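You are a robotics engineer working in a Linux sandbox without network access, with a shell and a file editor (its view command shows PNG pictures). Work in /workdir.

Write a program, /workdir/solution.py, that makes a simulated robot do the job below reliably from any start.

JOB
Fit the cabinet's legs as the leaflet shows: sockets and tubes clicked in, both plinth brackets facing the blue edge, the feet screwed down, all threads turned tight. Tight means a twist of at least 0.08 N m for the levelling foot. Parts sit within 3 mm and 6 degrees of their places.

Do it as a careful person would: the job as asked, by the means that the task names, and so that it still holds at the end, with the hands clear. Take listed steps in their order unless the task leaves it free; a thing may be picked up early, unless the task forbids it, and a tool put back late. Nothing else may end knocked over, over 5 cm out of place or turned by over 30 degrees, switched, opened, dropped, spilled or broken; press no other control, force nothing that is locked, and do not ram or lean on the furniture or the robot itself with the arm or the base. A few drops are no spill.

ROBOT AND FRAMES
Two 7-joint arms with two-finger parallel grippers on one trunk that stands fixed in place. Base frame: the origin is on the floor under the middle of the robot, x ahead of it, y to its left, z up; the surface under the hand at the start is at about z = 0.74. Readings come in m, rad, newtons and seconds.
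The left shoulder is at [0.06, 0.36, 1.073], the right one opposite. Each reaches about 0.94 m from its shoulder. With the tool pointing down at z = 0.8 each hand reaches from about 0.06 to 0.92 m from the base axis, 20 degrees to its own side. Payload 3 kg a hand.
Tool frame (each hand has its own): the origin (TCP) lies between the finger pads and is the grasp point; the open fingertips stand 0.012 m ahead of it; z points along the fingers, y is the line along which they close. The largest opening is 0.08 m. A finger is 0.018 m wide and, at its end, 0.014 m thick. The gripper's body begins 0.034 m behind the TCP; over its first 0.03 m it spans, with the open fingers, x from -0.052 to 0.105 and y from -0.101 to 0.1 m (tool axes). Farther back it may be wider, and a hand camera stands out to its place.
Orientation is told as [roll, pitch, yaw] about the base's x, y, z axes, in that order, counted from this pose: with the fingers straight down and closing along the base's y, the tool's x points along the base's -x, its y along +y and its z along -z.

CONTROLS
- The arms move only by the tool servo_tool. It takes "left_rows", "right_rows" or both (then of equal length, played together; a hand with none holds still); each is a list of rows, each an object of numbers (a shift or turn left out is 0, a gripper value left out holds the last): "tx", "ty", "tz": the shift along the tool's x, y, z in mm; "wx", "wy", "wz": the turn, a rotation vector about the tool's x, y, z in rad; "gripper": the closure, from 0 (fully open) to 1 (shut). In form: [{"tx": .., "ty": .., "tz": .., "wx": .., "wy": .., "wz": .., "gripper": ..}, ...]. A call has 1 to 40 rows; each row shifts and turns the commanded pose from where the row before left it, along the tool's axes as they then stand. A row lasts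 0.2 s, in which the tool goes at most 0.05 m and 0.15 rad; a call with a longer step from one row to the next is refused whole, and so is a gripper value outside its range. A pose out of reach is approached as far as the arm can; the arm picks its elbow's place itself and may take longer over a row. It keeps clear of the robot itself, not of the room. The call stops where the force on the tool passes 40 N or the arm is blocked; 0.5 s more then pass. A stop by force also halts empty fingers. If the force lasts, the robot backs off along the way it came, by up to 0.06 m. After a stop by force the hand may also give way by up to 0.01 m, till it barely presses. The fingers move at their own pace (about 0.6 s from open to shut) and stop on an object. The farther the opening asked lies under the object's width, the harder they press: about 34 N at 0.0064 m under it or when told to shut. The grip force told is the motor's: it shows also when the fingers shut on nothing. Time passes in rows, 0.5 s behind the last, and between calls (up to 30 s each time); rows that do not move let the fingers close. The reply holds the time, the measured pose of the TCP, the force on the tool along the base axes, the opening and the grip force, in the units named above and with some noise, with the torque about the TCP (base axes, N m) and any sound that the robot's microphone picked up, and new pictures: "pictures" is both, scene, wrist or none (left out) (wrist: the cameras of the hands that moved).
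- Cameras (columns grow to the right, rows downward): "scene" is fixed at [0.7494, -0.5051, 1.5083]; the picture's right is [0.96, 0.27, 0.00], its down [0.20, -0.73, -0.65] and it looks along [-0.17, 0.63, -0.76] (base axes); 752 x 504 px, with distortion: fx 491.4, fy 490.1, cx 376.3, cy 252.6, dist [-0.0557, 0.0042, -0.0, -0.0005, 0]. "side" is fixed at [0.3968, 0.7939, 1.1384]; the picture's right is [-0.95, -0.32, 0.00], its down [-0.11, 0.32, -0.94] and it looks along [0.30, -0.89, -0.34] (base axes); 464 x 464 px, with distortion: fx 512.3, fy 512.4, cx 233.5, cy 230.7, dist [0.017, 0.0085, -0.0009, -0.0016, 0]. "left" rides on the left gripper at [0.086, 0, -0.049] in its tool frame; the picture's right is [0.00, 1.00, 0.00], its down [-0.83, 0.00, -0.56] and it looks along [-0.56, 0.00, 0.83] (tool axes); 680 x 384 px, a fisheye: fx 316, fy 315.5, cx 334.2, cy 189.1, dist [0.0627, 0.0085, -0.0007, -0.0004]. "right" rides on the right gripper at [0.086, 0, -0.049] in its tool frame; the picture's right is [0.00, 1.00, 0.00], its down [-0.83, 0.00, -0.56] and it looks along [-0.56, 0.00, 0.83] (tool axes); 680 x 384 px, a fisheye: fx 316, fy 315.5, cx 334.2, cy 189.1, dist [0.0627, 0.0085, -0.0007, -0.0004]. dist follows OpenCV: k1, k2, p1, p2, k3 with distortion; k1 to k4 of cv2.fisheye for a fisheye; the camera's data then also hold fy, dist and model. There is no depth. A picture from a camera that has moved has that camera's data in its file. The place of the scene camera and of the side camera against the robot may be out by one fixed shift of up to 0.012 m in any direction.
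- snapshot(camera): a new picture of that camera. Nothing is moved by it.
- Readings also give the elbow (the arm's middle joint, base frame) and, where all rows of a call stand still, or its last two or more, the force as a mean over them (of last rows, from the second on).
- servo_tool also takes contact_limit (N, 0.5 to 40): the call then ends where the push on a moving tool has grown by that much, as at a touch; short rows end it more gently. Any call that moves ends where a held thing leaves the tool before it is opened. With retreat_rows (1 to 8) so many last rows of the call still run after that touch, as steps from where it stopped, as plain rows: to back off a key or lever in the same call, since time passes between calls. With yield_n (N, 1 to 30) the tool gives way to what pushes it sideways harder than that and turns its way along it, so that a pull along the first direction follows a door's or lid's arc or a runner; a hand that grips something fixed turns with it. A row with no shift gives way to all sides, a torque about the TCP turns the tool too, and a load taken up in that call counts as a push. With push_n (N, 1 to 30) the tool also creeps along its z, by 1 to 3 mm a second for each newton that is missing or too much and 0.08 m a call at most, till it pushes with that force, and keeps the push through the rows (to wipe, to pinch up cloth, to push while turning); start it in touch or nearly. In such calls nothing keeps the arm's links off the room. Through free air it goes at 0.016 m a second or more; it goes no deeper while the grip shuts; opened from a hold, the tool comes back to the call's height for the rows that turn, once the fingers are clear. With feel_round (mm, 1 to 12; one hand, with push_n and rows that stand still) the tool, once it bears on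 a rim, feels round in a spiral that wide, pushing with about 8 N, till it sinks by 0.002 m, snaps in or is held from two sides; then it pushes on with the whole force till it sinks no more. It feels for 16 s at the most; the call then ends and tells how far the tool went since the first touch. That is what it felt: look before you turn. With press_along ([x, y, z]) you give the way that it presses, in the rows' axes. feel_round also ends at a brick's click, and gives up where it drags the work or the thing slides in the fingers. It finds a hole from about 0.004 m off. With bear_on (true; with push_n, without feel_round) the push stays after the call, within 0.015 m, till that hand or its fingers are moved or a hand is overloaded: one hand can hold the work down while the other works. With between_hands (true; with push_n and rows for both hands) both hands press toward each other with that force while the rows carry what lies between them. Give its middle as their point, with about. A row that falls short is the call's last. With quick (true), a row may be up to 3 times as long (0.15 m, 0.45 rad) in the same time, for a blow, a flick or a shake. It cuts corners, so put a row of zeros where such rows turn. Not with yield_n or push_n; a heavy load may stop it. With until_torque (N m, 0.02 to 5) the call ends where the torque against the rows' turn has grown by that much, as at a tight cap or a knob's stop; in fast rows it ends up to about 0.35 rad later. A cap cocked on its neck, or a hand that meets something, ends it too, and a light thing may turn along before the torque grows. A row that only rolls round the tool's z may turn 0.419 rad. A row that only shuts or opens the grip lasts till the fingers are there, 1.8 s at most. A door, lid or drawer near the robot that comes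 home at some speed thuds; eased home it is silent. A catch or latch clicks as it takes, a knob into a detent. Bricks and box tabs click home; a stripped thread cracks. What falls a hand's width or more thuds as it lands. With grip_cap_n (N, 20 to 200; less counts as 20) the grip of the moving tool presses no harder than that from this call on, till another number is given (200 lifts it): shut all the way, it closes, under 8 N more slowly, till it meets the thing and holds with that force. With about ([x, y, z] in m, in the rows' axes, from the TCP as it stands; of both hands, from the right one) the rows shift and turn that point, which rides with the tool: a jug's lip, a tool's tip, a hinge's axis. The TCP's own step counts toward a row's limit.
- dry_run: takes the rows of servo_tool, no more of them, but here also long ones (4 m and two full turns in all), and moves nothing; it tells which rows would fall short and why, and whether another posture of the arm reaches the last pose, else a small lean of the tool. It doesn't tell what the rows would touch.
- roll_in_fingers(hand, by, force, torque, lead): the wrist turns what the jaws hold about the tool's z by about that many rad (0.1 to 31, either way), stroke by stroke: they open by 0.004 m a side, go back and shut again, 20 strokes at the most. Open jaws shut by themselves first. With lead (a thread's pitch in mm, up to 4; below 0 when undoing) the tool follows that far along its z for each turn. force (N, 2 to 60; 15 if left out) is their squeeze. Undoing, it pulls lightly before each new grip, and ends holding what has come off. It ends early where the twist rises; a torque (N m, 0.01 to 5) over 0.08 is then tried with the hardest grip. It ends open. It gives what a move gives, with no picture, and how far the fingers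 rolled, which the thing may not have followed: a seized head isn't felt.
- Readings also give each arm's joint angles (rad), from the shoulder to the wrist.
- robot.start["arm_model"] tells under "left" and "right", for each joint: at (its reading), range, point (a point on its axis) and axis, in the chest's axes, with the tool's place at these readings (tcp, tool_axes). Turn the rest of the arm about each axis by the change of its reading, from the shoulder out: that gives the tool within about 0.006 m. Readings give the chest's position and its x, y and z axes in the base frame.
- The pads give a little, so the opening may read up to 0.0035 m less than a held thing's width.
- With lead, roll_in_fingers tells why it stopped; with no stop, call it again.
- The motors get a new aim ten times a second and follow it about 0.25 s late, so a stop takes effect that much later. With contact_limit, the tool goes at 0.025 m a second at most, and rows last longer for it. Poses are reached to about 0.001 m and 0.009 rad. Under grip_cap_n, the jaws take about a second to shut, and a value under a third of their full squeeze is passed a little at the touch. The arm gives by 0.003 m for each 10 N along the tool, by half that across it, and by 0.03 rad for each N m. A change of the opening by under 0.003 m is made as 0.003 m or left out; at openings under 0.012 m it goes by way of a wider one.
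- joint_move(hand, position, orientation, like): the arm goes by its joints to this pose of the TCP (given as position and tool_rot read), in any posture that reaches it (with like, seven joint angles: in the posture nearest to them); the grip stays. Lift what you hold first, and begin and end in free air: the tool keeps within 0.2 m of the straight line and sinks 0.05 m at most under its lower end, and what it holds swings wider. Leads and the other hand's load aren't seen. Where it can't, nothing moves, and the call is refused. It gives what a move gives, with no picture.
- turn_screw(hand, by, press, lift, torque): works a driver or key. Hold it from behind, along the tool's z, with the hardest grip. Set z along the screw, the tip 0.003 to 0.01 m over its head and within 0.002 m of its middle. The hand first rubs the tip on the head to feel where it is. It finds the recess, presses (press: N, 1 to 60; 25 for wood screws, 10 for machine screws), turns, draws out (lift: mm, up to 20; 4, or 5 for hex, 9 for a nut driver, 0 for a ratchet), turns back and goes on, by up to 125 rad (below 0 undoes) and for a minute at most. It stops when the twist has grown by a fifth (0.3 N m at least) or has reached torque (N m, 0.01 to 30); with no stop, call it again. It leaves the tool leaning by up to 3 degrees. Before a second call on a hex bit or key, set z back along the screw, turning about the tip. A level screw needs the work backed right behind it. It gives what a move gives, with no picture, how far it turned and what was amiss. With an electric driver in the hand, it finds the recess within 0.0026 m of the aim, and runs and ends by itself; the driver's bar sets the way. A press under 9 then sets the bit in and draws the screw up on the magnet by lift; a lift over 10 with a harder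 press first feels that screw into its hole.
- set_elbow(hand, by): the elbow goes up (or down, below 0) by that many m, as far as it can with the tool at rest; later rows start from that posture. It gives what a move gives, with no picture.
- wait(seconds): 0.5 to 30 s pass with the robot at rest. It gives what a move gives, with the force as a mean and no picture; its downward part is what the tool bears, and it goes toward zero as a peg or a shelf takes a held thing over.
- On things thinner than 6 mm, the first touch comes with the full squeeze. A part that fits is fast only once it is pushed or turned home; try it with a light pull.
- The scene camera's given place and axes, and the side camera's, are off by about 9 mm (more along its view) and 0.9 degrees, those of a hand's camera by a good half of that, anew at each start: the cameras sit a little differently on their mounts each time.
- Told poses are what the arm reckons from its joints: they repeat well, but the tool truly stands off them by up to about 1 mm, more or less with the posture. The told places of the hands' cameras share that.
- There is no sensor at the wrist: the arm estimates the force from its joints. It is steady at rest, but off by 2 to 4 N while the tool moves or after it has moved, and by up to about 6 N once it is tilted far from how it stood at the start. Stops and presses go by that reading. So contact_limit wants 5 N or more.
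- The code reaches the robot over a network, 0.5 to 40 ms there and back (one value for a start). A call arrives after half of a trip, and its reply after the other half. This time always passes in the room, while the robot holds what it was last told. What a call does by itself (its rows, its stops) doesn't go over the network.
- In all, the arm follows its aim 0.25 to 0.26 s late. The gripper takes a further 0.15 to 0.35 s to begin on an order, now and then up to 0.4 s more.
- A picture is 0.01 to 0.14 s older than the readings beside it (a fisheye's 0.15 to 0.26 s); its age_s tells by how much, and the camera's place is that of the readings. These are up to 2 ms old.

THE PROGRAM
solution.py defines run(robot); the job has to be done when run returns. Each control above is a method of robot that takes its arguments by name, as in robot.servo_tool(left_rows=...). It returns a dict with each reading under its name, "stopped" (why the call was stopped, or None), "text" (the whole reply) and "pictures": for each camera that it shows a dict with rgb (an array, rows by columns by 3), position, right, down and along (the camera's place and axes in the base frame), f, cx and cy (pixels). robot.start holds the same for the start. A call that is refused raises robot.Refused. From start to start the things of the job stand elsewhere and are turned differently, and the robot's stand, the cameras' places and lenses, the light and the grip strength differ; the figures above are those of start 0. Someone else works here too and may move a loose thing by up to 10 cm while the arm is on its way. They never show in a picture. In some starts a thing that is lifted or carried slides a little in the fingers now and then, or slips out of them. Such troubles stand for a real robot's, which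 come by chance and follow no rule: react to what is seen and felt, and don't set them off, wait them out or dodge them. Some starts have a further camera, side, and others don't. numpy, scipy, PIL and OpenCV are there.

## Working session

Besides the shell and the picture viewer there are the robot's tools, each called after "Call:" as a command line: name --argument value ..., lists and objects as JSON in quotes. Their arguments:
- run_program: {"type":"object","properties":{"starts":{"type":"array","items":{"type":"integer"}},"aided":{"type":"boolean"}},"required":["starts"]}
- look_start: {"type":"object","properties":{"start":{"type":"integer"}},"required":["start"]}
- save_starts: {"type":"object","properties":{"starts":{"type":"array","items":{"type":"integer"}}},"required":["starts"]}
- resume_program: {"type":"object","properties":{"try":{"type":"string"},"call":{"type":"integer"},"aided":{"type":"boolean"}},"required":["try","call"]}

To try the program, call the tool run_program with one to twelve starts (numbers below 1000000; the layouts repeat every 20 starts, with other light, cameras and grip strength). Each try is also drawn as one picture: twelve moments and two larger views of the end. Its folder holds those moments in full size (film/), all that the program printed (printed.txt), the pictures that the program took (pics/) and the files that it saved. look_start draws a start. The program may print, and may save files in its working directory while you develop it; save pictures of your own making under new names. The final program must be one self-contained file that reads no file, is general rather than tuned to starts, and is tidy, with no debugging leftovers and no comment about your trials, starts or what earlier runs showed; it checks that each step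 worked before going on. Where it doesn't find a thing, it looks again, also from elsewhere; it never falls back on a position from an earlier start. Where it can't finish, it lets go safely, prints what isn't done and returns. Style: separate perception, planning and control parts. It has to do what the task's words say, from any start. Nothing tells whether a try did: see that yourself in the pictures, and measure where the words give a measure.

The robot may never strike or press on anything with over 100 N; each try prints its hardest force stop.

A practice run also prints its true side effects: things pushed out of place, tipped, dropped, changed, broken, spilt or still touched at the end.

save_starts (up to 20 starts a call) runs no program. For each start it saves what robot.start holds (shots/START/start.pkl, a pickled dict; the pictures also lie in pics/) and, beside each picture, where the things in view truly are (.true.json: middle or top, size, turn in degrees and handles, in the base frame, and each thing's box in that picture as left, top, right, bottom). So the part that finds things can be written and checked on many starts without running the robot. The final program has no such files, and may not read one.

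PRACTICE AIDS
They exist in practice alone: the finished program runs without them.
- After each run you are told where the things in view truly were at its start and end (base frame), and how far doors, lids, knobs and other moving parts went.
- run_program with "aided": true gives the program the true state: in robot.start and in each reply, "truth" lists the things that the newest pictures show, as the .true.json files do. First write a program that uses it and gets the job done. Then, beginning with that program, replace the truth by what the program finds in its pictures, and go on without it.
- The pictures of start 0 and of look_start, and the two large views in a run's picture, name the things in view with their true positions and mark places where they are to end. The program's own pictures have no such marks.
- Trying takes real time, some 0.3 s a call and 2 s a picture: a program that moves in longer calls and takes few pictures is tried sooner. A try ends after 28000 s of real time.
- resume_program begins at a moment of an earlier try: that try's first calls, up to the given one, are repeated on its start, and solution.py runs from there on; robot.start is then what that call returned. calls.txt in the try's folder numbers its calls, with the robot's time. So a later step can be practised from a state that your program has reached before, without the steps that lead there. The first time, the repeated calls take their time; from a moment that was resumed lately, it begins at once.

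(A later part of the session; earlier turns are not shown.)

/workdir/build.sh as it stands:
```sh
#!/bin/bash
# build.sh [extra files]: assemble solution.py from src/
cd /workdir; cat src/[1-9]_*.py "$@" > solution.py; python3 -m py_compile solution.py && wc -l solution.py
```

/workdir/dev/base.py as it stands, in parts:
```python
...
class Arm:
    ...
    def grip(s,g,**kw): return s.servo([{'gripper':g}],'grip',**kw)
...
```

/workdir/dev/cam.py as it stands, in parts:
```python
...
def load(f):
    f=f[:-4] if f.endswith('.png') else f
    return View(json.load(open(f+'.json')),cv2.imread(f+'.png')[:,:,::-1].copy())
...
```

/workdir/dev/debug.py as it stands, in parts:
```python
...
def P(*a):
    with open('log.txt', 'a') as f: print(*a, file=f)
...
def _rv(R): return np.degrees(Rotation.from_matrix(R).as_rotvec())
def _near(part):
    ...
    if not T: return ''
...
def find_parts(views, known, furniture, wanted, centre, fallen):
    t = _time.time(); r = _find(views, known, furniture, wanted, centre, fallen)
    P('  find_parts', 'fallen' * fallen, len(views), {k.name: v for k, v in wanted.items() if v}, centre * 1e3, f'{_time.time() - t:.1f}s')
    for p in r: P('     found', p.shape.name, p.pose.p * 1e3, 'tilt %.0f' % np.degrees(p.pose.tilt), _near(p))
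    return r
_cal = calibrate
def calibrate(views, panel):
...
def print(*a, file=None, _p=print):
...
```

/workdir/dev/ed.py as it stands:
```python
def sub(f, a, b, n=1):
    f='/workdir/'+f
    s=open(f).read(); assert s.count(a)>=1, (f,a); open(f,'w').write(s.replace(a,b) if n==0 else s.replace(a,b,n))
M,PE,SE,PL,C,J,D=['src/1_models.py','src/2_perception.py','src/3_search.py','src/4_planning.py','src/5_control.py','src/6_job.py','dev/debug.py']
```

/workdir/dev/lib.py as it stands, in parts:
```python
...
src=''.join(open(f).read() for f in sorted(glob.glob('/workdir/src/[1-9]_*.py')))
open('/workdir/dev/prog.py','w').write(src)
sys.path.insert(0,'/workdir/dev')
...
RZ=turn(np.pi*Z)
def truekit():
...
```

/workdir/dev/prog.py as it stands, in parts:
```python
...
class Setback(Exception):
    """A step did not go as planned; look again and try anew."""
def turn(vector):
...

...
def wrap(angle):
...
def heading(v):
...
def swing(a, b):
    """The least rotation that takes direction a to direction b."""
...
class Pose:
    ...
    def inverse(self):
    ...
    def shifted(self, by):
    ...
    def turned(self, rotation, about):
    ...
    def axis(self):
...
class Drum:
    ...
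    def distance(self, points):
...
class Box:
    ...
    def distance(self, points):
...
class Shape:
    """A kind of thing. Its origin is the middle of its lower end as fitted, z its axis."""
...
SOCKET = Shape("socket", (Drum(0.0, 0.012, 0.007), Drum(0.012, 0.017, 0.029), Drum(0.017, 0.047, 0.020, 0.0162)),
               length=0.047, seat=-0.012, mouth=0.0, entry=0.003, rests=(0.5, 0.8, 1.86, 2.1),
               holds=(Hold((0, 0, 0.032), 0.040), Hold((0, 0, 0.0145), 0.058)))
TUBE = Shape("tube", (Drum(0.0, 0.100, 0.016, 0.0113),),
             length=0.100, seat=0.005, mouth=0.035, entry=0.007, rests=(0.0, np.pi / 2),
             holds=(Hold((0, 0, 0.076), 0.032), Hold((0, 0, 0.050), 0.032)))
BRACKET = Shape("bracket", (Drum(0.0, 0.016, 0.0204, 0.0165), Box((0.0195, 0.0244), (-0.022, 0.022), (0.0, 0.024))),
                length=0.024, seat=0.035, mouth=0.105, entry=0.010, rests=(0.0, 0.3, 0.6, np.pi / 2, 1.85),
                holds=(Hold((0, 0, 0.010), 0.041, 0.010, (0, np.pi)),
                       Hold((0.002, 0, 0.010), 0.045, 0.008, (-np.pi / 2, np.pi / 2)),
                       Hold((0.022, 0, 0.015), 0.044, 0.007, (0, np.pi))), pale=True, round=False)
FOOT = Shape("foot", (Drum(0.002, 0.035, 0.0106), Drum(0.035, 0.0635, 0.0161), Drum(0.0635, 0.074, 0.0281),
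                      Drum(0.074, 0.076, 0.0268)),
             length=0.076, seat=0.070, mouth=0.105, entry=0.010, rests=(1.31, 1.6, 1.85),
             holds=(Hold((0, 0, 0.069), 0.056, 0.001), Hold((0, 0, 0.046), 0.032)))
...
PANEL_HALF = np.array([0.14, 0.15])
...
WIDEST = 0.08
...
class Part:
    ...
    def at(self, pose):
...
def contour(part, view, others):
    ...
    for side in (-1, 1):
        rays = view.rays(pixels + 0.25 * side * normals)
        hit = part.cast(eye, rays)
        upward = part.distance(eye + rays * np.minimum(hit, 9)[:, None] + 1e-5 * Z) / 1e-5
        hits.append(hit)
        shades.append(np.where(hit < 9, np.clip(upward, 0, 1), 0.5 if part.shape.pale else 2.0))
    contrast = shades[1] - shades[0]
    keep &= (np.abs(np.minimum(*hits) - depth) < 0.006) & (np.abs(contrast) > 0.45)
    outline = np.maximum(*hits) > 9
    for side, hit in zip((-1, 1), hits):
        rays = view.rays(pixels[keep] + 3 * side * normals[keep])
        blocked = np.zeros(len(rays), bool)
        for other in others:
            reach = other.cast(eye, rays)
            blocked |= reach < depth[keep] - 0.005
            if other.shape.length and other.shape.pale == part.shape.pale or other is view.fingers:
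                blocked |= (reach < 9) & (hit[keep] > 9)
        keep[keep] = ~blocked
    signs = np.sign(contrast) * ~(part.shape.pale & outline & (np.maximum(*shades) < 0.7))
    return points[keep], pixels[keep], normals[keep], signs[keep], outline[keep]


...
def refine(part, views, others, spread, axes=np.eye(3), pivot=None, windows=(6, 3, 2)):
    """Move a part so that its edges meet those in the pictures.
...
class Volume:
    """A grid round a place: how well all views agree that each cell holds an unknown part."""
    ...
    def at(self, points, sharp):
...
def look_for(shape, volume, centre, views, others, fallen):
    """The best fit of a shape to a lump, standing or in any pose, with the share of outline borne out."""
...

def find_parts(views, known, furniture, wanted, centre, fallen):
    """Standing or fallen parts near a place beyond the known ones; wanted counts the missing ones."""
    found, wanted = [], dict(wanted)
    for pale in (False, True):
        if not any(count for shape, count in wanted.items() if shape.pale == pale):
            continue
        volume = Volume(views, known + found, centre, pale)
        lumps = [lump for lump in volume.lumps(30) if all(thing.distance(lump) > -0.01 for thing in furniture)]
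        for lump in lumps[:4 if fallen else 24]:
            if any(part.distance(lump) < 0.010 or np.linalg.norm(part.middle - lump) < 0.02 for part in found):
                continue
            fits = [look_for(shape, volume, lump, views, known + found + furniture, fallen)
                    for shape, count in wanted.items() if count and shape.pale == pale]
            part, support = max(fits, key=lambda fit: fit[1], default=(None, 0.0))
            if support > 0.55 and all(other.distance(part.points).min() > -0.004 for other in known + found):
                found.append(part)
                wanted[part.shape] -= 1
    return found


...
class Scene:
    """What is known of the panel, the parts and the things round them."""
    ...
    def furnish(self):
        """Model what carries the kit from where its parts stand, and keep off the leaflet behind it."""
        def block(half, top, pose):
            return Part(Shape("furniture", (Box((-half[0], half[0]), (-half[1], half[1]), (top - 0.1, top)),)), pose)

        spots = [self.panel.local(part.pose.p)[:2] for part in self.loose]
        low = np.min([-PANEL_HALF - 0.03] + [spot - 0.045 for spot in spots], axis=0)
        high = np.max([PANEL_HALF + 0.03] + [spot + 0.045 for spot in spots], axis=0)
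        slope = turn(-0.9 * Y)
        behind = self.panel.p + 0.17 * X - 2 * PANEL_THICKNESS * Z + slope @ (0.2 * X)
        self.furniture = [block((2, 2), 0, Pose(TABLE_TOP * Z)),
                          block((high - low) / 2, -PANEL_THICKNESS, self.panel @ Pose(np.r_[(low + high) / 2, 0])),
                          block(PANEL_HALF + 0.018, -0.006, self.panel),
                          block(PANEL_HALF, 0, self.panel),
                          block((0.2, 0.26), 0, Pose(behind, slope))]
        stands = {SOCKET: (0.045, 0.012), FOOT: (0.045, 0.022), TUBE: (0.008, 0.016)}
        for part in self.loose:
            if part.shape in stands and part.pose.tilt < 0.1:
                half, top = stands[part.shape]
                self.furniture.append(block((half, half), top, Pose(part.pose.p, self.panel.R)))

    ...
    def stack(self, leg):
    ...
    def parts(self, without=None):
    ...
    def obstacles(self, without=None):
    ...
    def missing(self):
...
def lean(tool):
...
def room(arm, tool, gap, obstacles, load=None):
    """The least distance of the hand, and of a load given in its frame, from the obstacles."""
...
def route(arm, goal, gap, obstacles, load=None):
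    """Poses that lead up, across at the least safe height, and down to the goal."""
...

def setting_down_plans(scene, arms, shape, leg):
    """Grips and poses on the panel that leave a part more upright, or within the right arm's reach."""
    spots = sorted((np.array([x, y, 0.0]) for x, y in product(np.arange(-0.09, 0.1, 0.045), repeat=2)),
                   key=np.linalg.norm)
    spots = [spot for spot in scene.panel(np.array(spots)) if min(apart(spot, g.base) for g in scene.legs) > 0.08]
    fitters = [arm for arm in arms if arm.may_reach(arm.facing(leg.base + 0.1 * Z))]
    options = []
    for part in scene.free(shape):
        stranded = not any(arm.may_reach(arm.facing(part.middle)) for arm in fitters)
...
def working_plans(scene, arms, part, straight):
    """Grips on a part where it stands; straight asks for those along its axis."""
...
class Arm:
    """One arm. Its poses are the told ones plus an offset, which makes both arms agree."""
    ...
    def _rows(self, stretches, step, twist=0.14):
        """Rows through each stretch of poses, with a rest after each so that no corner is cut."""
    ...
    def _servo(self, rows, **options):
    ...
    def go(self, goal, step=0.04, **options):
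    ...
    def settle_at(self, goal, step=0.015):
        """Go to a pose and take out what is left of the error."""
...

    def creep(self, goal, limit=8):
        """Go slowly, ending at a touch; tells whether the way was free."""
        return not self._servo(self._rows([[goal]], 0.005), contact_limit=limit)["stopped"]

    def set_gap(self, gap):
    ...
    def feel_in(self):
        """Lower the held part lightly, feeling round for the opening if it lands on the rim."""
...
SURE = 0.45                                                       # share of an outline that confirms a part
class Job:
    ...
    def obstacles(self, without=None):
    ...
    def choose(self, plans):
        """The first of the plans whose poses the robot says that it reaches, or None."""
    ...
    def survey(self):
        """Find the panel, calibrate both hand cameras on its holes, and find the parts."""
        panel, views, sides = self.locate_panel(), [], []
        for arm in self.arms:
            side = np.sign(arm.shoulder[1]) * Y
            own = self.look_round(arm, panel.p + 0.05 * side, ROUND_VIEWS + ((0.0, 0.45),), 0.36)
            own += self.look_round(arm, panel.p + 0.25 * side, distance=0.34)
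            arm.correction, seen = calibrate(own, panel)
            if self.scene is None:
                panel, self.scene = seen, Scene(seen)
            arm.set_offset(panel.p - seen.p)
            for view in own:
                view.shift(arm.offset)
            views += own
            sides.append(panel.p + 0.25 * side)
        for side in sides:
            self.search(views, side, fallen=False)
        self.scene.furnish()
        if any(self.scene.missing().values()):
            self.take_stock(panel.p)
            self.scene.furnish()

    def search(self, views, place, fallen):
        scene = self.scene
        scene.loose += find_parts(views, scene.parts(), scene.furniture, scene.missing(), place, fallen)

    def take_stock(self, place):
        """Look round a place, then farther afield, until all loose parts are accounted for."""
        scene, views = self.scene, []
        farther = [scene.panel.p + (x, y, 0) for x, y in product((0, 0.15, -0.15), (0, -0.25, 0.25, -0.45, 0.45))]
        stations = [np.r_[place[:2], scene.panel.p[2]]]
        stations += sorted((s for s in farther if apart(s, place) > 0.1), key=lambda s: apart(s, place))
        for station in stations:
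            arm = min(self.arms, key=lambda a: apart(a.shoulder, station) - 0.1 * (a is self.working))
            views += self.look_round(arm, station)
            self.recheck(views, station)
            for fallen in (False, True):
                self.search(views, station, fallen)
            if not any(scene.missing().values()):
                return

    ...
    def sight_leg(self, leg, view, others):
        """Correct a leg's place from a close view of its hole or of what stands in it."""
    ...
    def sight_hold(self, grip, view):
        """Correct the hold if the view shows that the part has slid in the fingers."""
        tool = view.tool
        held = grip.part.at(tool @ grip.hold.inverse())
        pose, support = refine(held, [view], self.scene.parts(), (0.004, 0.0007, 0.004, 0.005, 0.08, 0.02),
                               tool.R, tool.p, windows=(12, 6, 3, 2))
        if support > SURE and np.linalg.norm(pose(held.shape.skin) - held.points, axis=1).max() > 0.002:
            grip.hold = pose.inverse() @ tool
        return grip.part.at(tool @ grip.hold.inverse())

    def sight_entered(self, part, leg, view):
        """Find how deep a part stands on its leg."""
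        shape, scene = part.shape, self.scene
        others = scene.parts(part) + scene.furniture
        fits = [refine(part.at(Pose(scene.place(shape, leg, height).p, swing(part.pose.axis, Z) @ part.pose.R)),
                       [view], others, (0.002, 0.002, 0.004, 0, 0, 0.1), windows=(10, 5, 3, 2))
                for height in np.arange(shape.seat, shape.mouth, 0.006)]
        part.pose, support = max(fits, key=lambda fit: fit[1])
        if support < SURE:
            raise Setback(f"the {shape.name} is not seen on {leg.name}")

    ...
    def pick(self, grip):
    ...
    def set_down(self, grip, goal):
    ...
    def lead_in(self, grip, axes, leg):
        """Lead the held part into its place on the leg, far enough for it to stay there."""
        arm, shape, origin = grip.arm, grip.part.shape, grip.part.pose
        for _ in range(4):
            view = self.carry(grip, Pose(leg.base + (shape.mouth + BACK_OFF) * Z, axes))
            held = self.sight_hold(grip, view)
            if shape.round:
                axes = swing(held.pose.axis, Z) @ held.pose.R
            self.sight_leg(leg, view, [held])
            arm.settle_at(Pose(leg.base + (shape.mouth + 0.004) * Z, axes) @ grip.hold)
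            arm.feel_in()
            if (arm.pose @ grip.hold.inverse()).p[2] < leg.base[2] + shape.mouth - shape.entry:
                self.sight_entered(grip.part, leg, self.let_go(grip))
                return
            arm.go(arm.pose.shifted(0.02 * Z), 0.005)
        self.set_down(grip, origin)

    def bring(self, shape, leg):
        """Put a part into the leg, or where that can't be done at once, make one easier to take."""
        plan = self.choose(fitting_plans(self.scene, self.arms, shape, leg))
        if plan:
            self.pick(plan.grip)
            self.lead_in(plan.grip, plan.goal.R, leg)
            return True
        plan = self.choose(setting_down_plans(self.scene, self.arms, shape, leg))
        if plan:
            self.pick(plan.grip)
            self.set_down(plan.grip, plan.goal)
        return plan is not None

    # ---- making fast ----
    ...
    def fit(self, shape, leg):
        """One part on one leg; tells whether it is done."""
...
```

```bash
cd /workdir && for s in 1 2 3 4 5 6 7 8; do echo "== $s"; grep -E "SLID|grip .* g=(0|1|2)\.[0-9]/|MOVED|moved" runs/009_start$s/log.txt | cut -c1-140 | head -6; done; grep -n -B8 -A3 "g=0.0/\|g=0.1/" runs/009_start[1-4]/log.txt runs/009_start[78]/log.txt| grep -i "bracket" | cut -c1-200 | head; sed -n '50,62p' runs/014_start6/log.txt | cut -c1-150; grep -n "def grip" -A12 runs/009_start6/solution.py | head -40
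```

```text
== 1
SEEN ([0.737, 0.249, 0.809], -93.0, 31) MOVED
HELD lift tube [ 1.4  1.  -0.8] -91.0 27 0.0298 SLID
HELD over tube [ 1.8  1.  -0. ] -91.0 27 0.0298 SLID
== 2
SEEN ([0.788, 0.264, 0.774], 59.0, 90) MOVED
grip   l 124.4 p=[787.1 263.9 834. ] e=[-0.9 -0.1 -1. ] r=[0.    0.004 0.   ] F=[-1.1  1.2  2.2] Mz=-0.22 g=0.0/30.6  
HELD lift tube [   0.2    0.6 -168.6] 59.0 90 0.0 SLID
grip   r 217.7 p=[ 791.8 -208.5  785.4] e=[ 0.   0.  -0.1] r=[ 0.    -0.002  0.   ] F=[ 0.   0.6 -0.1] Mz=-0.08 g=0.0/29.7  ['stops so far: 
HELD lift bracket [ -32.3   58.4 -147.8] -99.0 0 0.0 SLID
SEEN ([0.793, 0.315, 0.77], -91.0, 0) MOVED
== 3
SEEN ([0.785, 0.268, 0.774], 67.0, 90) MOVED
grip   l 122.5 p=[784.9 268.2 834.9] e=[-0.1  0.2 -0.1] r=[ 0.     0.    -0.002] F=[0.3 0.  0.6] Mz=0.21 g=0.0/33.7  
HELD lift tube [ -70.    85.2 -135.3] -90.0 0 0.0 SLID
SEEN ([0.791, 0.314, 0.77], -93.0, 0) MOVED
grip   l 245.3 p=[793.6 314.3 800.9] e=[-0.1  0.  -0.1] r=[-0.009  0.002  0.004] F=[ 0.2 -0.6  0.4] Mz=0.18 g=0.0/22.9  ['stops so far: 3, t
HELD lift bracket [   0.8   -0.6 -147.8] -93.0 0 0.0 SLID
== 4
SEEN ([0.783, 0.265, 0.774], -113.0, 90) MOVED
grip   l 130.1 p=[781.9 265.1 834. ] e=[-1.1  0.1 -1. ] r=[0.002 0.005 0.002] F=[ 1.5 -0.4 -1.1] Mz=-0.13 g=0.0/27.3  ['stops so far: 2, the
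HELD lift tube [-1.00e-01  1.00e-01 -1.69e+02] -113.0 90 0.0 SLID
grip   l 243.7 p=[791.  310.  801.9] e=[-0.3  0.1  0. ] r=[0.002 0.011 0.003] F=[0.7 1.2 0.2] Mz=0.03 g=0.0/28.4  ['stops so far: 3, the har
HELD lift bracket [   1.     1.5 -147.6] -91.0 0 0.0 SLID
== 5
SEEN ([0.78, 0.255, 0.774], -112.0, 90) MOVED
grip   l 123.2 p=[779.9 254.5 834.6] e=[-0.1 -0.5 -0.4] r=[0.002 0.002 0.   ] F=[ 1.4  0.3 -0.1] Mz=0.27 g=0.0/32.9  
HELD lift tube [   0.5    0.6 -168.9] -112.0 90 0.0 SLID
SEEN ([0.79, 0.313, 0.77], -94.0, 0) MOVED
HELD lift foot [-1.200e+00 -1.000e-01 -1.583e+02] -87.0 1 0.04 SLID
== 6
HELD lift socket [  0.    0.7 -76.3] -90.0 0 0.03 SLID
SEEN ([0.783, 0.257, 0.774], -118.0, 90) MOVED
grip   l 111.0 p=[782.2 256.  834.9] e=[-0.8 -1.  -0.1] r=[-0.007  0.003 -0.002] F=[ 1.1 -0.1  2.4] Mz=-0.16 g=0.0/30.0  
HELD lift tube [ 6.000e-01  1.000e-01 -1.685e+02] -118.0 90 0.0 SLID
HELD lift tube [  0.    0.5 -97.1] -90.0 0 0.0 SLID
SEEN ([0.792, 0.316, 0.77], -93.0, 0) MOVED
== 7
SEEN ([0.779, 0.251, 0.774], -120.0, 90) MOVED
grip   l 134.4 p=[778.5 251.8 834.6] e=[-0.5  0.8 -0.4] r=[0.003 0.005 0.   ] F=[ 1.7 -0.1 -0.9] Mz=-0.05 g=0.0/31.2  ['stops so far: 2, the
HELD lift tube [   0.4   -0.2 -168.5] -120.0 90 0.0 SLID
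grip   r 231.0 p=[ 791.4 -207.6  782.1] e=[0.4 0.4 0.1] r=[-0.002 -0.005  0.   ] F=[ 0.  -0.1 -0.2] Mz=-0.11 g=0.0/30.6  ['stops so far: 2, 
HELD lift bracket [ -62.1   -8.9 -147.6] -89.0 0 0.0 SLID
== 8
SEEN ([0.78, 0.257, 0.774], -116.0, 90) MOVED
grip   l 120.1 p=[780.1 257.1 834.9] e=[ 0.1  0.1 -0.1] r=[-0.002  0.     0.002] F=[ 1.3 -0.9 -0.2] Mz=0.1 g=0.0/32.1  
HELD lift tube [   0.8   -0.4 -169.2] -116.0 90 0.0 SLID
SEEN ([0.791, 0.314, 0.77], -93.0, 0) MOVED
runs/009_start2/log.txt-189-===== bracket (0.79, -0.208) [ 0.575 -0.05 ]
runs/009_start2/log.txt-196-HELD lift bracket [ -32.3   58.4 -147.8] -99.0 0 0.0 SLID
runs/009_start3/log.txt-207-===== bracket (0.79, 0.308) [0.575 0.15 ]
runs/009_start3/log.txt-214-HELD lift bracket [   0.8   -0.6 -147.8] -93.0 0 0.0 SLID
runs/009_start4/log.txt-207-===== bracket (0.79, 0.308) [0.575 0.15 ]
runs/009_start4/log.txt-214-HELD lift bracket [   1.     1.5 -147.6] -91.0 0 0.0 SLID
runs/009_start7/log.txt-194-===== bracket (0.79, -0.208) [ 0.575 -0.05 ]
runs/009_start7/log.txt-201-HELD lift bracket [ -62.1   -8.9 -147.6] -89.0 0 0.0 SLID
 120.2 r set_gap<let_go         p=[755.7 -50.6 803.1] r=[ 0.4 -0.8 44.5] F=[ 1.6  0.6 -0.8] g=61.9 q=[ 0.1 -0.1  0.9 -0.3]   
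 121.8 r let_go<lead_in         p=[755.3 -51.6 863.6] r=[ 0.4 -0.8 44.5] F=[ 0.2 -0.9  0.7] g=61.9 q=[ 0.1 -0.1  1.  -0.3]   PIC
     sight_entered socket d=[-0.5 -0.9  5.1] rot=[-0.   0.   0.2] sup=0.95 true-fit [0.6 0.2 1.3] tilt 0 yaw -110.0
     sight_entered socket d=[-0.7 -1.1 -0.5] rot=[-0.   0.   2.1] sup=0.94 true-fit [0.8 0.4 0.9] tilt 0 yaw -110.0
     entered socket over seat [-0.5 -0.9  5.1] yaw 120.1 true-fit [0.6 0.2 1.3] tilt 0 yaw -110.0
  plan working_plans 0.1s ('right', array([754.4, -51.2, 768.2]), 'tilt 0 lean 0 skew 0 w 40')
 123.4 r move<click_in          p=[757.5 -48.8 846.3] r=[-0.2 -0.1 33.2] F=[ 0.3 -1.  -0.6] g=24.9 q=[ 0.1 -0.1  1.  -0.1]   
 124.6 r settle_at<click_in     p=[757.4 -48.3 830.5] r=[ 0.3 -0.1 33.3] F=[1.7 0.5 0.4] g=24.9 q=[ 0.1 -0.1  1.  -0.1]   
 127.1 r push<click_in          p=[757.3 -48.2 823.9] r=[ 0.  -0.2 32.8] F=[-2.8 -1.2 28.8] g=24.9 q=[ 0.1 -0.1  1.  -0.1] snap  
 128.4 r push<click_in          p=[754.2 -50.5 834.8] r=[ 0.   0.3 32.8] F=[-0.8 -0.2 -0.5] g=24.9 q=[ 0.1 -0.1  1.  -0.1]   
== fit socket leg 3 True calls 51 t 128.4
 133.7 r park<make_way          p=[ 442.8 -478.5 1073.9] r=[0.1 0.2 0. ] F=[ 0.5  0.7 -0.4] g=79.8 q=[-0.2 -0.1  1.1 -0.2]   
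  plan fitting_plans 3.4s ('left', array([629.9, 261.6, 759.3]), 'tilt 0 lean 0 skew 0 w 40')
47:    def grip(s,g,**kw): return s.servo([{'gripper':g}],'grip',**kw)
48-    def truth(s,name,near):
49-        r=s.robot.snapshot(camera='scene')
50-        T=[t for t in r['truth']['things']] if isinstance(r['truth'],dict) else r['truth']
51-        T=[t for t in T if name in t['name']]
52-        t=min(T,key=lambda t:np.linalg.norm(np.array(t['centre'][:2])-near[:2]))
53-        P('   truth',{k:v for k,v in t.items() if k!='box'}); return t
54-def things(r):
55-    t=r.get('truth'); return t['things'] if isinstance(t,dict) else t
56-def find(A,name,near):
57-    T=[t for t in things(A.r) if name in t['name']]
58-    if not T: return None
59-    return min(T,key=lambda t:np.linalg.norm(np.array(t['centre'])-near))
```

```bash
cd /workdir && python3 - <<'E'
import sys; sys.path.insert(0,'/workdir/dev')
from ed import *
sub(M,"length=0.076, seat=0.070,","length=0.076, seat=0.0712,")
sub(PE,'''    outline = np.maximum(*hits) > 9
    for side''','''    outline = np.maximum(*hits) > 9
    unsure = np.maximum(*shades) < 0.7
    for side''')
sub(PE,'''            blocked |= reach < depth[keep] - 0.005
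''','''            blocked |= reach < depth[keep] - 0.005
            unsure[keep] |= (reach < 9) & (other.shape.name != "wood")
''')
sub(PE,"~(part.shape.pale & outline & (np.maximum(*shades) < 0.7))","~(part.shape.pale & outline & unsure)")
s=open(SE).read()
s=s[:s.index('def find_parts')]+'''def plausible(part, parts, furniture):
    """Whether a part could be there: close to something that carries it, and not inside anything."""
    gaps = np.min([thing.distance(part.points) - 0.002 for thing in parts]
                  + [thing.distance(part.points) + 0.004 for thing in furniture], axis=0)
    return gaps.min() < 0.03 and np.mean(gaps < 0) < 0.4


def find_parts(views, known, furniture, wanted, places, fallen):
    """Standing or fallen parts near some places, beyond the known ones; wanted counts the missing ones."""
    found = []
    for pale in (False, True):
        shapes, fits = [shape for shape, count in wanted.items() if count > 0 and shape.pale == pale], []
        for place in places if shapes else ():
            volume = Volume(views, known + found, place, pale)
            lumps = [lump for lump in volume.lumps(30) if all(thing.distance(lump) > -0.01 for thing in furniture)]
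            for lump in lumps[:4 if fallen else 20]:
                sure = [part for part, support in fits if support > 0.8]
                if all(part.distance(lump) > 0.01 and np.linalg.norm(part.middle - lump) > 0.02 for part in sure):
                    fits += [look_for(shape, volume, lump, views, known + found + furniture, fallen) for shape in shapes]
        for part, support in sorted(fits, key=lambda fit: -fit[1]):
            if (support > 0.55 and sum(other.shape is part.shape for other in found) < wanted[part.shape]
                    and plausible(part, known + found, furniture)):
                found.append(part)
    return found
'''
open(SE,'w').write(s)
sub(PL,'''        def block(half, top, pose):
            return Part(Shape("furniture", (Box((-half[0], half[0]), (-half[1], half[1]), (top - 0.1, top)),)), pose)
''','''        def block(half, top, pose, name="wood"):
            return Part(Shape(name, (Box((-half[0], half[0]), (-half[1], half[1]), (top - 0.12, top)),)), pose)
''')
sub(PL,'''                          block(PANEL_HALF, 0, self.panel),
                          block((0.2, 0.26), 0, Pose(behind, slope))]''','''                          block(PANEL_HALF, 0, self.panel, "panel"),
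                          block((0.2, 0.26), 0, Pose(behind, slope), "leaflet")]''')
sub(PL,'''def setting_down_plans(''','''def lowest_release(scene, grip, axes, leg):
    """How low over the panel a held part gets before the hand meets the leg."""
    shape = grip.part.shape
    heights = np.arange(shape.mouth - shape.entry, shape.seat, -0.001)
    free = [room(grip.arm, Pose(leg.base + height * Z, axes) @ grip.hold, grip.width, scene.stack(leg)) > 0.002
            for height in heights]
    return heights[max(0, (free + [False]).index(False) - 1)]


def setting_down_plans(''')
sub(C,'''    def creep(self, goal, limit=8):
        """Go slowly, ending at a touch; tells whether the way was free."""
        return not self._servo(self._rows([[goal]], 0.005), contact_limit=limit)["stopped"]
''','''    def creep(self, goal, limit=8, step=0.005):
        """Go slowly, ending at a touch; tells whether the way was free."""
        rows = self._rows([[goal]], step)
        return not any(self._servo(rows[first:first + 40], contact_limit=limit)["stopped"]
                       for first in range(0, len(rows), 40))
''')
sub(J,'''        for side in sides:
            self.search(views, side, fallen=False)
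''','''        self.search(views, sides, fallen=False)
''')
sub(J,'''    def search(self, views, place, fallen):
        scene = self.scene
        scene.loose += find_parts(views, scene.parts(), scene.furniture, scene.missing(), place, fallen)''','''    def search(self, views, places, fallen):
        scene = self.scene
        scene.loose += find_parts(views, scene.parts(), scene.furniture, scene.missing(), places, fallen)''')
sub(J,"self.search(views, station, fallen)","self.search(views, [station], fallen)")
sub(J,'''        tool = view.tool
        held = grip.part.at(tool @ grip.hold.inverse())
        pose, support = refine(held, [view], self.scene.parts(), (0.004, 0.0007, 0.004, 0.005, 0.08, 0.02),
                               tool.R, tool.p, windows=(12, 6, 3, 2))
        if support > SURE and np.linalg.norm(pose(held.shape.skin) - held.points, axis=1).max() > 0.002:
''','''        tool = view.tool
        held = grip.part.at(tool @ grip.hold.inverse())
        pose, support = find_in_hand(held, view, self.obstacles())
        if support > SURE and np.linalg.norm(pose(held.shape.skin) - held.points, axis=1).max() > 0.002:
''')
sub(SE,'''def plausible(''','''def find_in_hand(held, view, others):
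    """The pose of a held part, which may have slid between the pads or swung about them."""
    tool = view.tool

    def tried(slide, swung, windows):
        guess = held.pose.turned(turn(swung * tool.R[:, 1]), tool.p).shifted(-slide * Z)
        return refine(held.at(guess), [view], others, (0.004, 0.0007, 0.004, 0.005, 0.08, 0.1), tool.R, tool.p, windows)

    pose, support = tried(0, 0, (4, 3, 2))
    if support < 0.9:
        slid = max((tried(slide, swung, (12, 6, 3, 2))
                    for slide, swung in product((0, 0.006, 0.012), (0, -0.15, 0.15, -0.35, 0.35))), key=lambda f: f[1])
        if slid[1] > support + 0.1:
            return slid
    return pose, support


def plausible(''')
sub(J,'''        others = scene.parts(part) + scene.furniture
        fits = [refine(part.at(Pose(scene.place(shape, leg, height).p, swing(part.pose.axis, Z) @ part.pose.R)),
                       [view], others, (0.002, 0.002, 0.004, 0, 0, 0.1), windows=(10, 5, 3, 2))
''','''        if shape is BRACKET:
            self.sight_leg(leg, view, [])
        aside = 0.0004 if shape is BRACKET else 0.002
        fits = [refine(part.at(Pose(scene.place(shape, leg, height).p, swing(part.pose.axis, Z) @ part.pose.R)),
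                       [view], scene.obstacles(part), (aside, aside, 0.004, 0, 0, 0.1), windows=(10, 5, 3, 2))
''')
sub(J,'''            arm.settle_at(Pose(leg.base + (shape.mouth + 0.004) * Z, axes) @ grip.hold)
            arm.feel_in()
            if (arm.pose @ grip.hold.inverse()).p[2] < leg.base[2] + shape.mouth - shape.entry:
                self.sight_entered''','''            over = Pose(leg.base + (shape.mouth + 0.004) * Z, axes) @ grip.hold
            arm.settle_at(over)
            if shape.round or not arm.creep(over.shifted(-(shape.entry + 0.007) * Z), 5, 0.0015):
                arm.feel_in()
            reached = (arm.pose @ grip.hold.inverse()).p
            if reached[2] < leg.base[2] + shape.mouth - shape.entry:
                if not shape.round:
                    low = leg.base[2] + lowest_release(self.scene, grip, axes, leg)
                    arm.creep(Pose(np.r_[reached[:2], low], axes) @ grip.hold)
                self.sight_entered''')
sub(D,"P('  find_parts', 'fallen' * fallen, len(views), {k.name: v for k, v in wanted.items() if v}, centre * 1e3,","P('  find_parts', 'fallen' * fallen, len(views), {k.name: v for k, v in wanted.items() if v}, centre[0] * 1e3,")
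sub(D,"_cal = calibrate",'''_fih = find_in_hand
def find_in_hand(held, view, others):
    t = _time.time(); pose, sup = _fih(held, view, others)
    P(f"     sight_hold {held.shape.name} d={(pose.p - held.pose.p) * 1e3} rot={_rv(pose.R @ held.pose.R.T)} sup={sup:.2f}", _near(held.at(pose)), f'{_time.time() - t:.1f}s'); return pose, sup
_cal = calibrate''')
E
cd dev; cat >> lib.py <<'E'
class FakeRobot:
    class Refused(Exception): pass
    def __init__(s,n=0): s.start=pickle.load(open(f'/workdir/shots/{n}/start.pkl','rb'))
def fakescene():
    sc=Scene(Pose(np.array([.665,.05,.776]),RZ)); sc.loose=truekit(); sc.furnish(); r=FakeRobot()
    return sc,[Arm(r,'left'),Arm(r,'right')]
E
cat > t12.py <<'E'
from lib import *
sc,arms=fakescene()
sc.loose=[p for p in sc.loose if p.shape is FOOT]
for l in sc.legs: l.fitted=[SOCKET,TUBE]
for leg in sc.legs[:2]:
  for err in (0,.15,-.15,.6,-.6):
    b=Part(BRACKET,sc.place(BRACKET,leg)@Pose(0*Z,turn(err*Z))); sc.loose.append(b)
    print(leg.name,err,[(p.grip.arm.side,round(p.grip.width*1e3),round(np.degrees(lean(p.grip.tool))),p.grip.tool.axis.round(1).tolist()) for p in islice(working_plans(sc,arms,b,False),4)])
    sc.loose.remove(b)
E
python3 t12.py
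```

```text
leg 1 0 []
leg 1 0.15 []
leg 1 -0.15 []
leg 1 0.6 []
leg 1 -0.6 [('right', 44, 45, [0.6, -0.4, -0.7]), ('right', 44, 45, [0.6, -0.4, -0.7]), ('right', 44, 45, [0.6, -0.4, -0.7]), ('right', 44, 45, [0.6, -0.4, -0.7])]
leg 2 0 []
leg 2 0.15 []
leg 2 -0.15 [('right', 44, 45, [0.7, -0.1, -0.7]), ('right', 44, 45, [0.7, -0.1, -0.7]), ('right', 44, 45, [0.7, -0.1, -0.7]), ('right', 44, 45, [0.7, -0.1, -0.7])]
leg 2 0.6 []
leg 2 -0.6 [('right', 44, 45, [0.6, -0.4, -0.7]), ('right', 44, 45, [0.6, -0.4, -0.7]), ('right', 44, 45, [0.6, -0.4, -0.7]), ('right', 44, 45, [0.6, -0.4, -0.7])]
```

```bash
cd /workdir && python3 - <<'E'
import sys; sys.path.insert(0,'/workdir/dev')
from ed import *
sub(J,'''        if support > SURE and np.linalg.norm(pose(held.shape.skin) - held.points, axis=1).max() > 0.002:
''','''        slid = np.linalg.norm(pose(held.shape.skin) - held.points, axis=1).max()
        if support > SURE and (slid > 0.002 or not held.shape.round):
''')
sub(J,'''            reached = (arm.pose @ grip.hold.inverse()).p
            if reached[2] < leg.base[2] + shape.mouth - shape.entry:
                if not shape.round:
                    low = leg.base[2] + lowest_release(self.scene, grip, axes, leg)
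                    arm.creep(Pose(np.r_[reached[:2], low], axes) @ grip.hold)
                self.sight_entered''','''            if (arm.pose @ grip.hold.inverse()).p[2] < leg.base[2] + shape.mouth - shape.entry:
                if not shape.round:
                    self.run_down(grip, axes, leg)
                self.sight_entered''')
sub(J,'''    def bring(self, shape, leg):''','''    def run_down(self, grip, axes, leg):
        """Take the held bracket down the tube as far as the hand gets, and turn it to face the right way."""
        arm = grip.arm
        low = leg.base[2] + lowest_release(self.scene, grip, axes, leg)
        arm.creep(arm.pose.shifted((low - (arm.pose @ grip.hold.inverse()).p[2]) * Z))
        held = self.sight_hold(grip, arm.go(arm.pose, look=True))
        error = wrap(heading(held.pose.R[:, 0]) - heading(axes[:, 0]))
        if abs(error) > np.radians(1):
            arm.creep(arm.pose.turned(turn(-error * Z), held.pose.p), 12)

    def bring(self, shape, leg):''')
sub(J,'''        plan = self.choose(setting_down_plans(self.scene, self.arms, shape, leg))
        if plan:
            self.pick(plan.grip)
            self.set_down(plan.grip, plan.goal)
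        return plan is not None
''','''        plan = self.choose(setting_down_plans(self.scene, self.arms, shape, leg))
        if plan:
            self.pick(plan.grip)
            self.set_down(plan.grip, plan.goal)
        return plan is not None
''')
E
cat > dev/faults.py <<'E'


# ---------------- development fault injection (not part of the final file) ----------------
_F = {'rng': None, 'drops': 0}
DROP, SLIDE, MOST = 0.22, 0.25, 3
_carry, _pick, _init = Job.carry, Job.pick, Job.__init__
def _finit(self, robot):
    _F['rng'] = np.random.default_rng(int(abs(robot.start['pictures']['left']['f']) * 1e3 + np.asarray(robot.start['pictures']['left']['rgb']).sum()) + SEED); _init(self, robot)
def _fpick(self, grip):
    _pick(self, grip); rng = _F['rng']; grip.fresh = True
    if rng.random() < SLIDE:
        d = Pose(np.array([rng.uniform(-.002, .002), 0, rng.uniform(-.005, .005)]), turn(rng.uniform(-.15, .15) * Y))
        grip.hold = grip.hold @ d; P('## FAULT slide', d.p * 1e3, _rv(d.R))
def _fcarry(self, grip, goal):
    rng, arm = _F['rng'], grip.arm
    if getattr(grip, 'fresh', False) and _F['drops'] < MOST and rng.random() < DROP:
        _F['drops'] += 1
        way = route(arm, goal @ grip.hold, grip.width, self.obstacles(), grip.part.at(grip.hold.inverse()))
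        rows = arm._rows(way, 0.04); k = int(len(rows) * rng.random() ** 1.5)
        rows = rows[:k + 2]; rows[k] = dict(rows[k], gripper=1 - min(WIDEST, grip.width + 0.008) / WIDEST)
        P('## FAULT drop', grip.part.shape.name, k)
        arm._servo(rows + [{}] * 3); arm._servo([{'gripper': 1.0}]); arm.holding = False
        r = arm.robot.snapshot(camera='scene')
        if r.get('truth'):
            P('## truth', [(np.round(t['centre'], 3).tolist(), t.get('tilt'), t.get('yaw')) for t in r['truth'] if grip.part.shape.name in t['name']])
        raise Setback('the part slipped out of the fingers')
    grip.fresh = False
    return _carry(self, grip, goal)
Job.carry, Job.pick, Job.__init__ = _fcarry, _fpick, _finit
SEED = 0
E
./build.sh dev/debug.py dev/faults.py
```

```text
1622 solution.py
```

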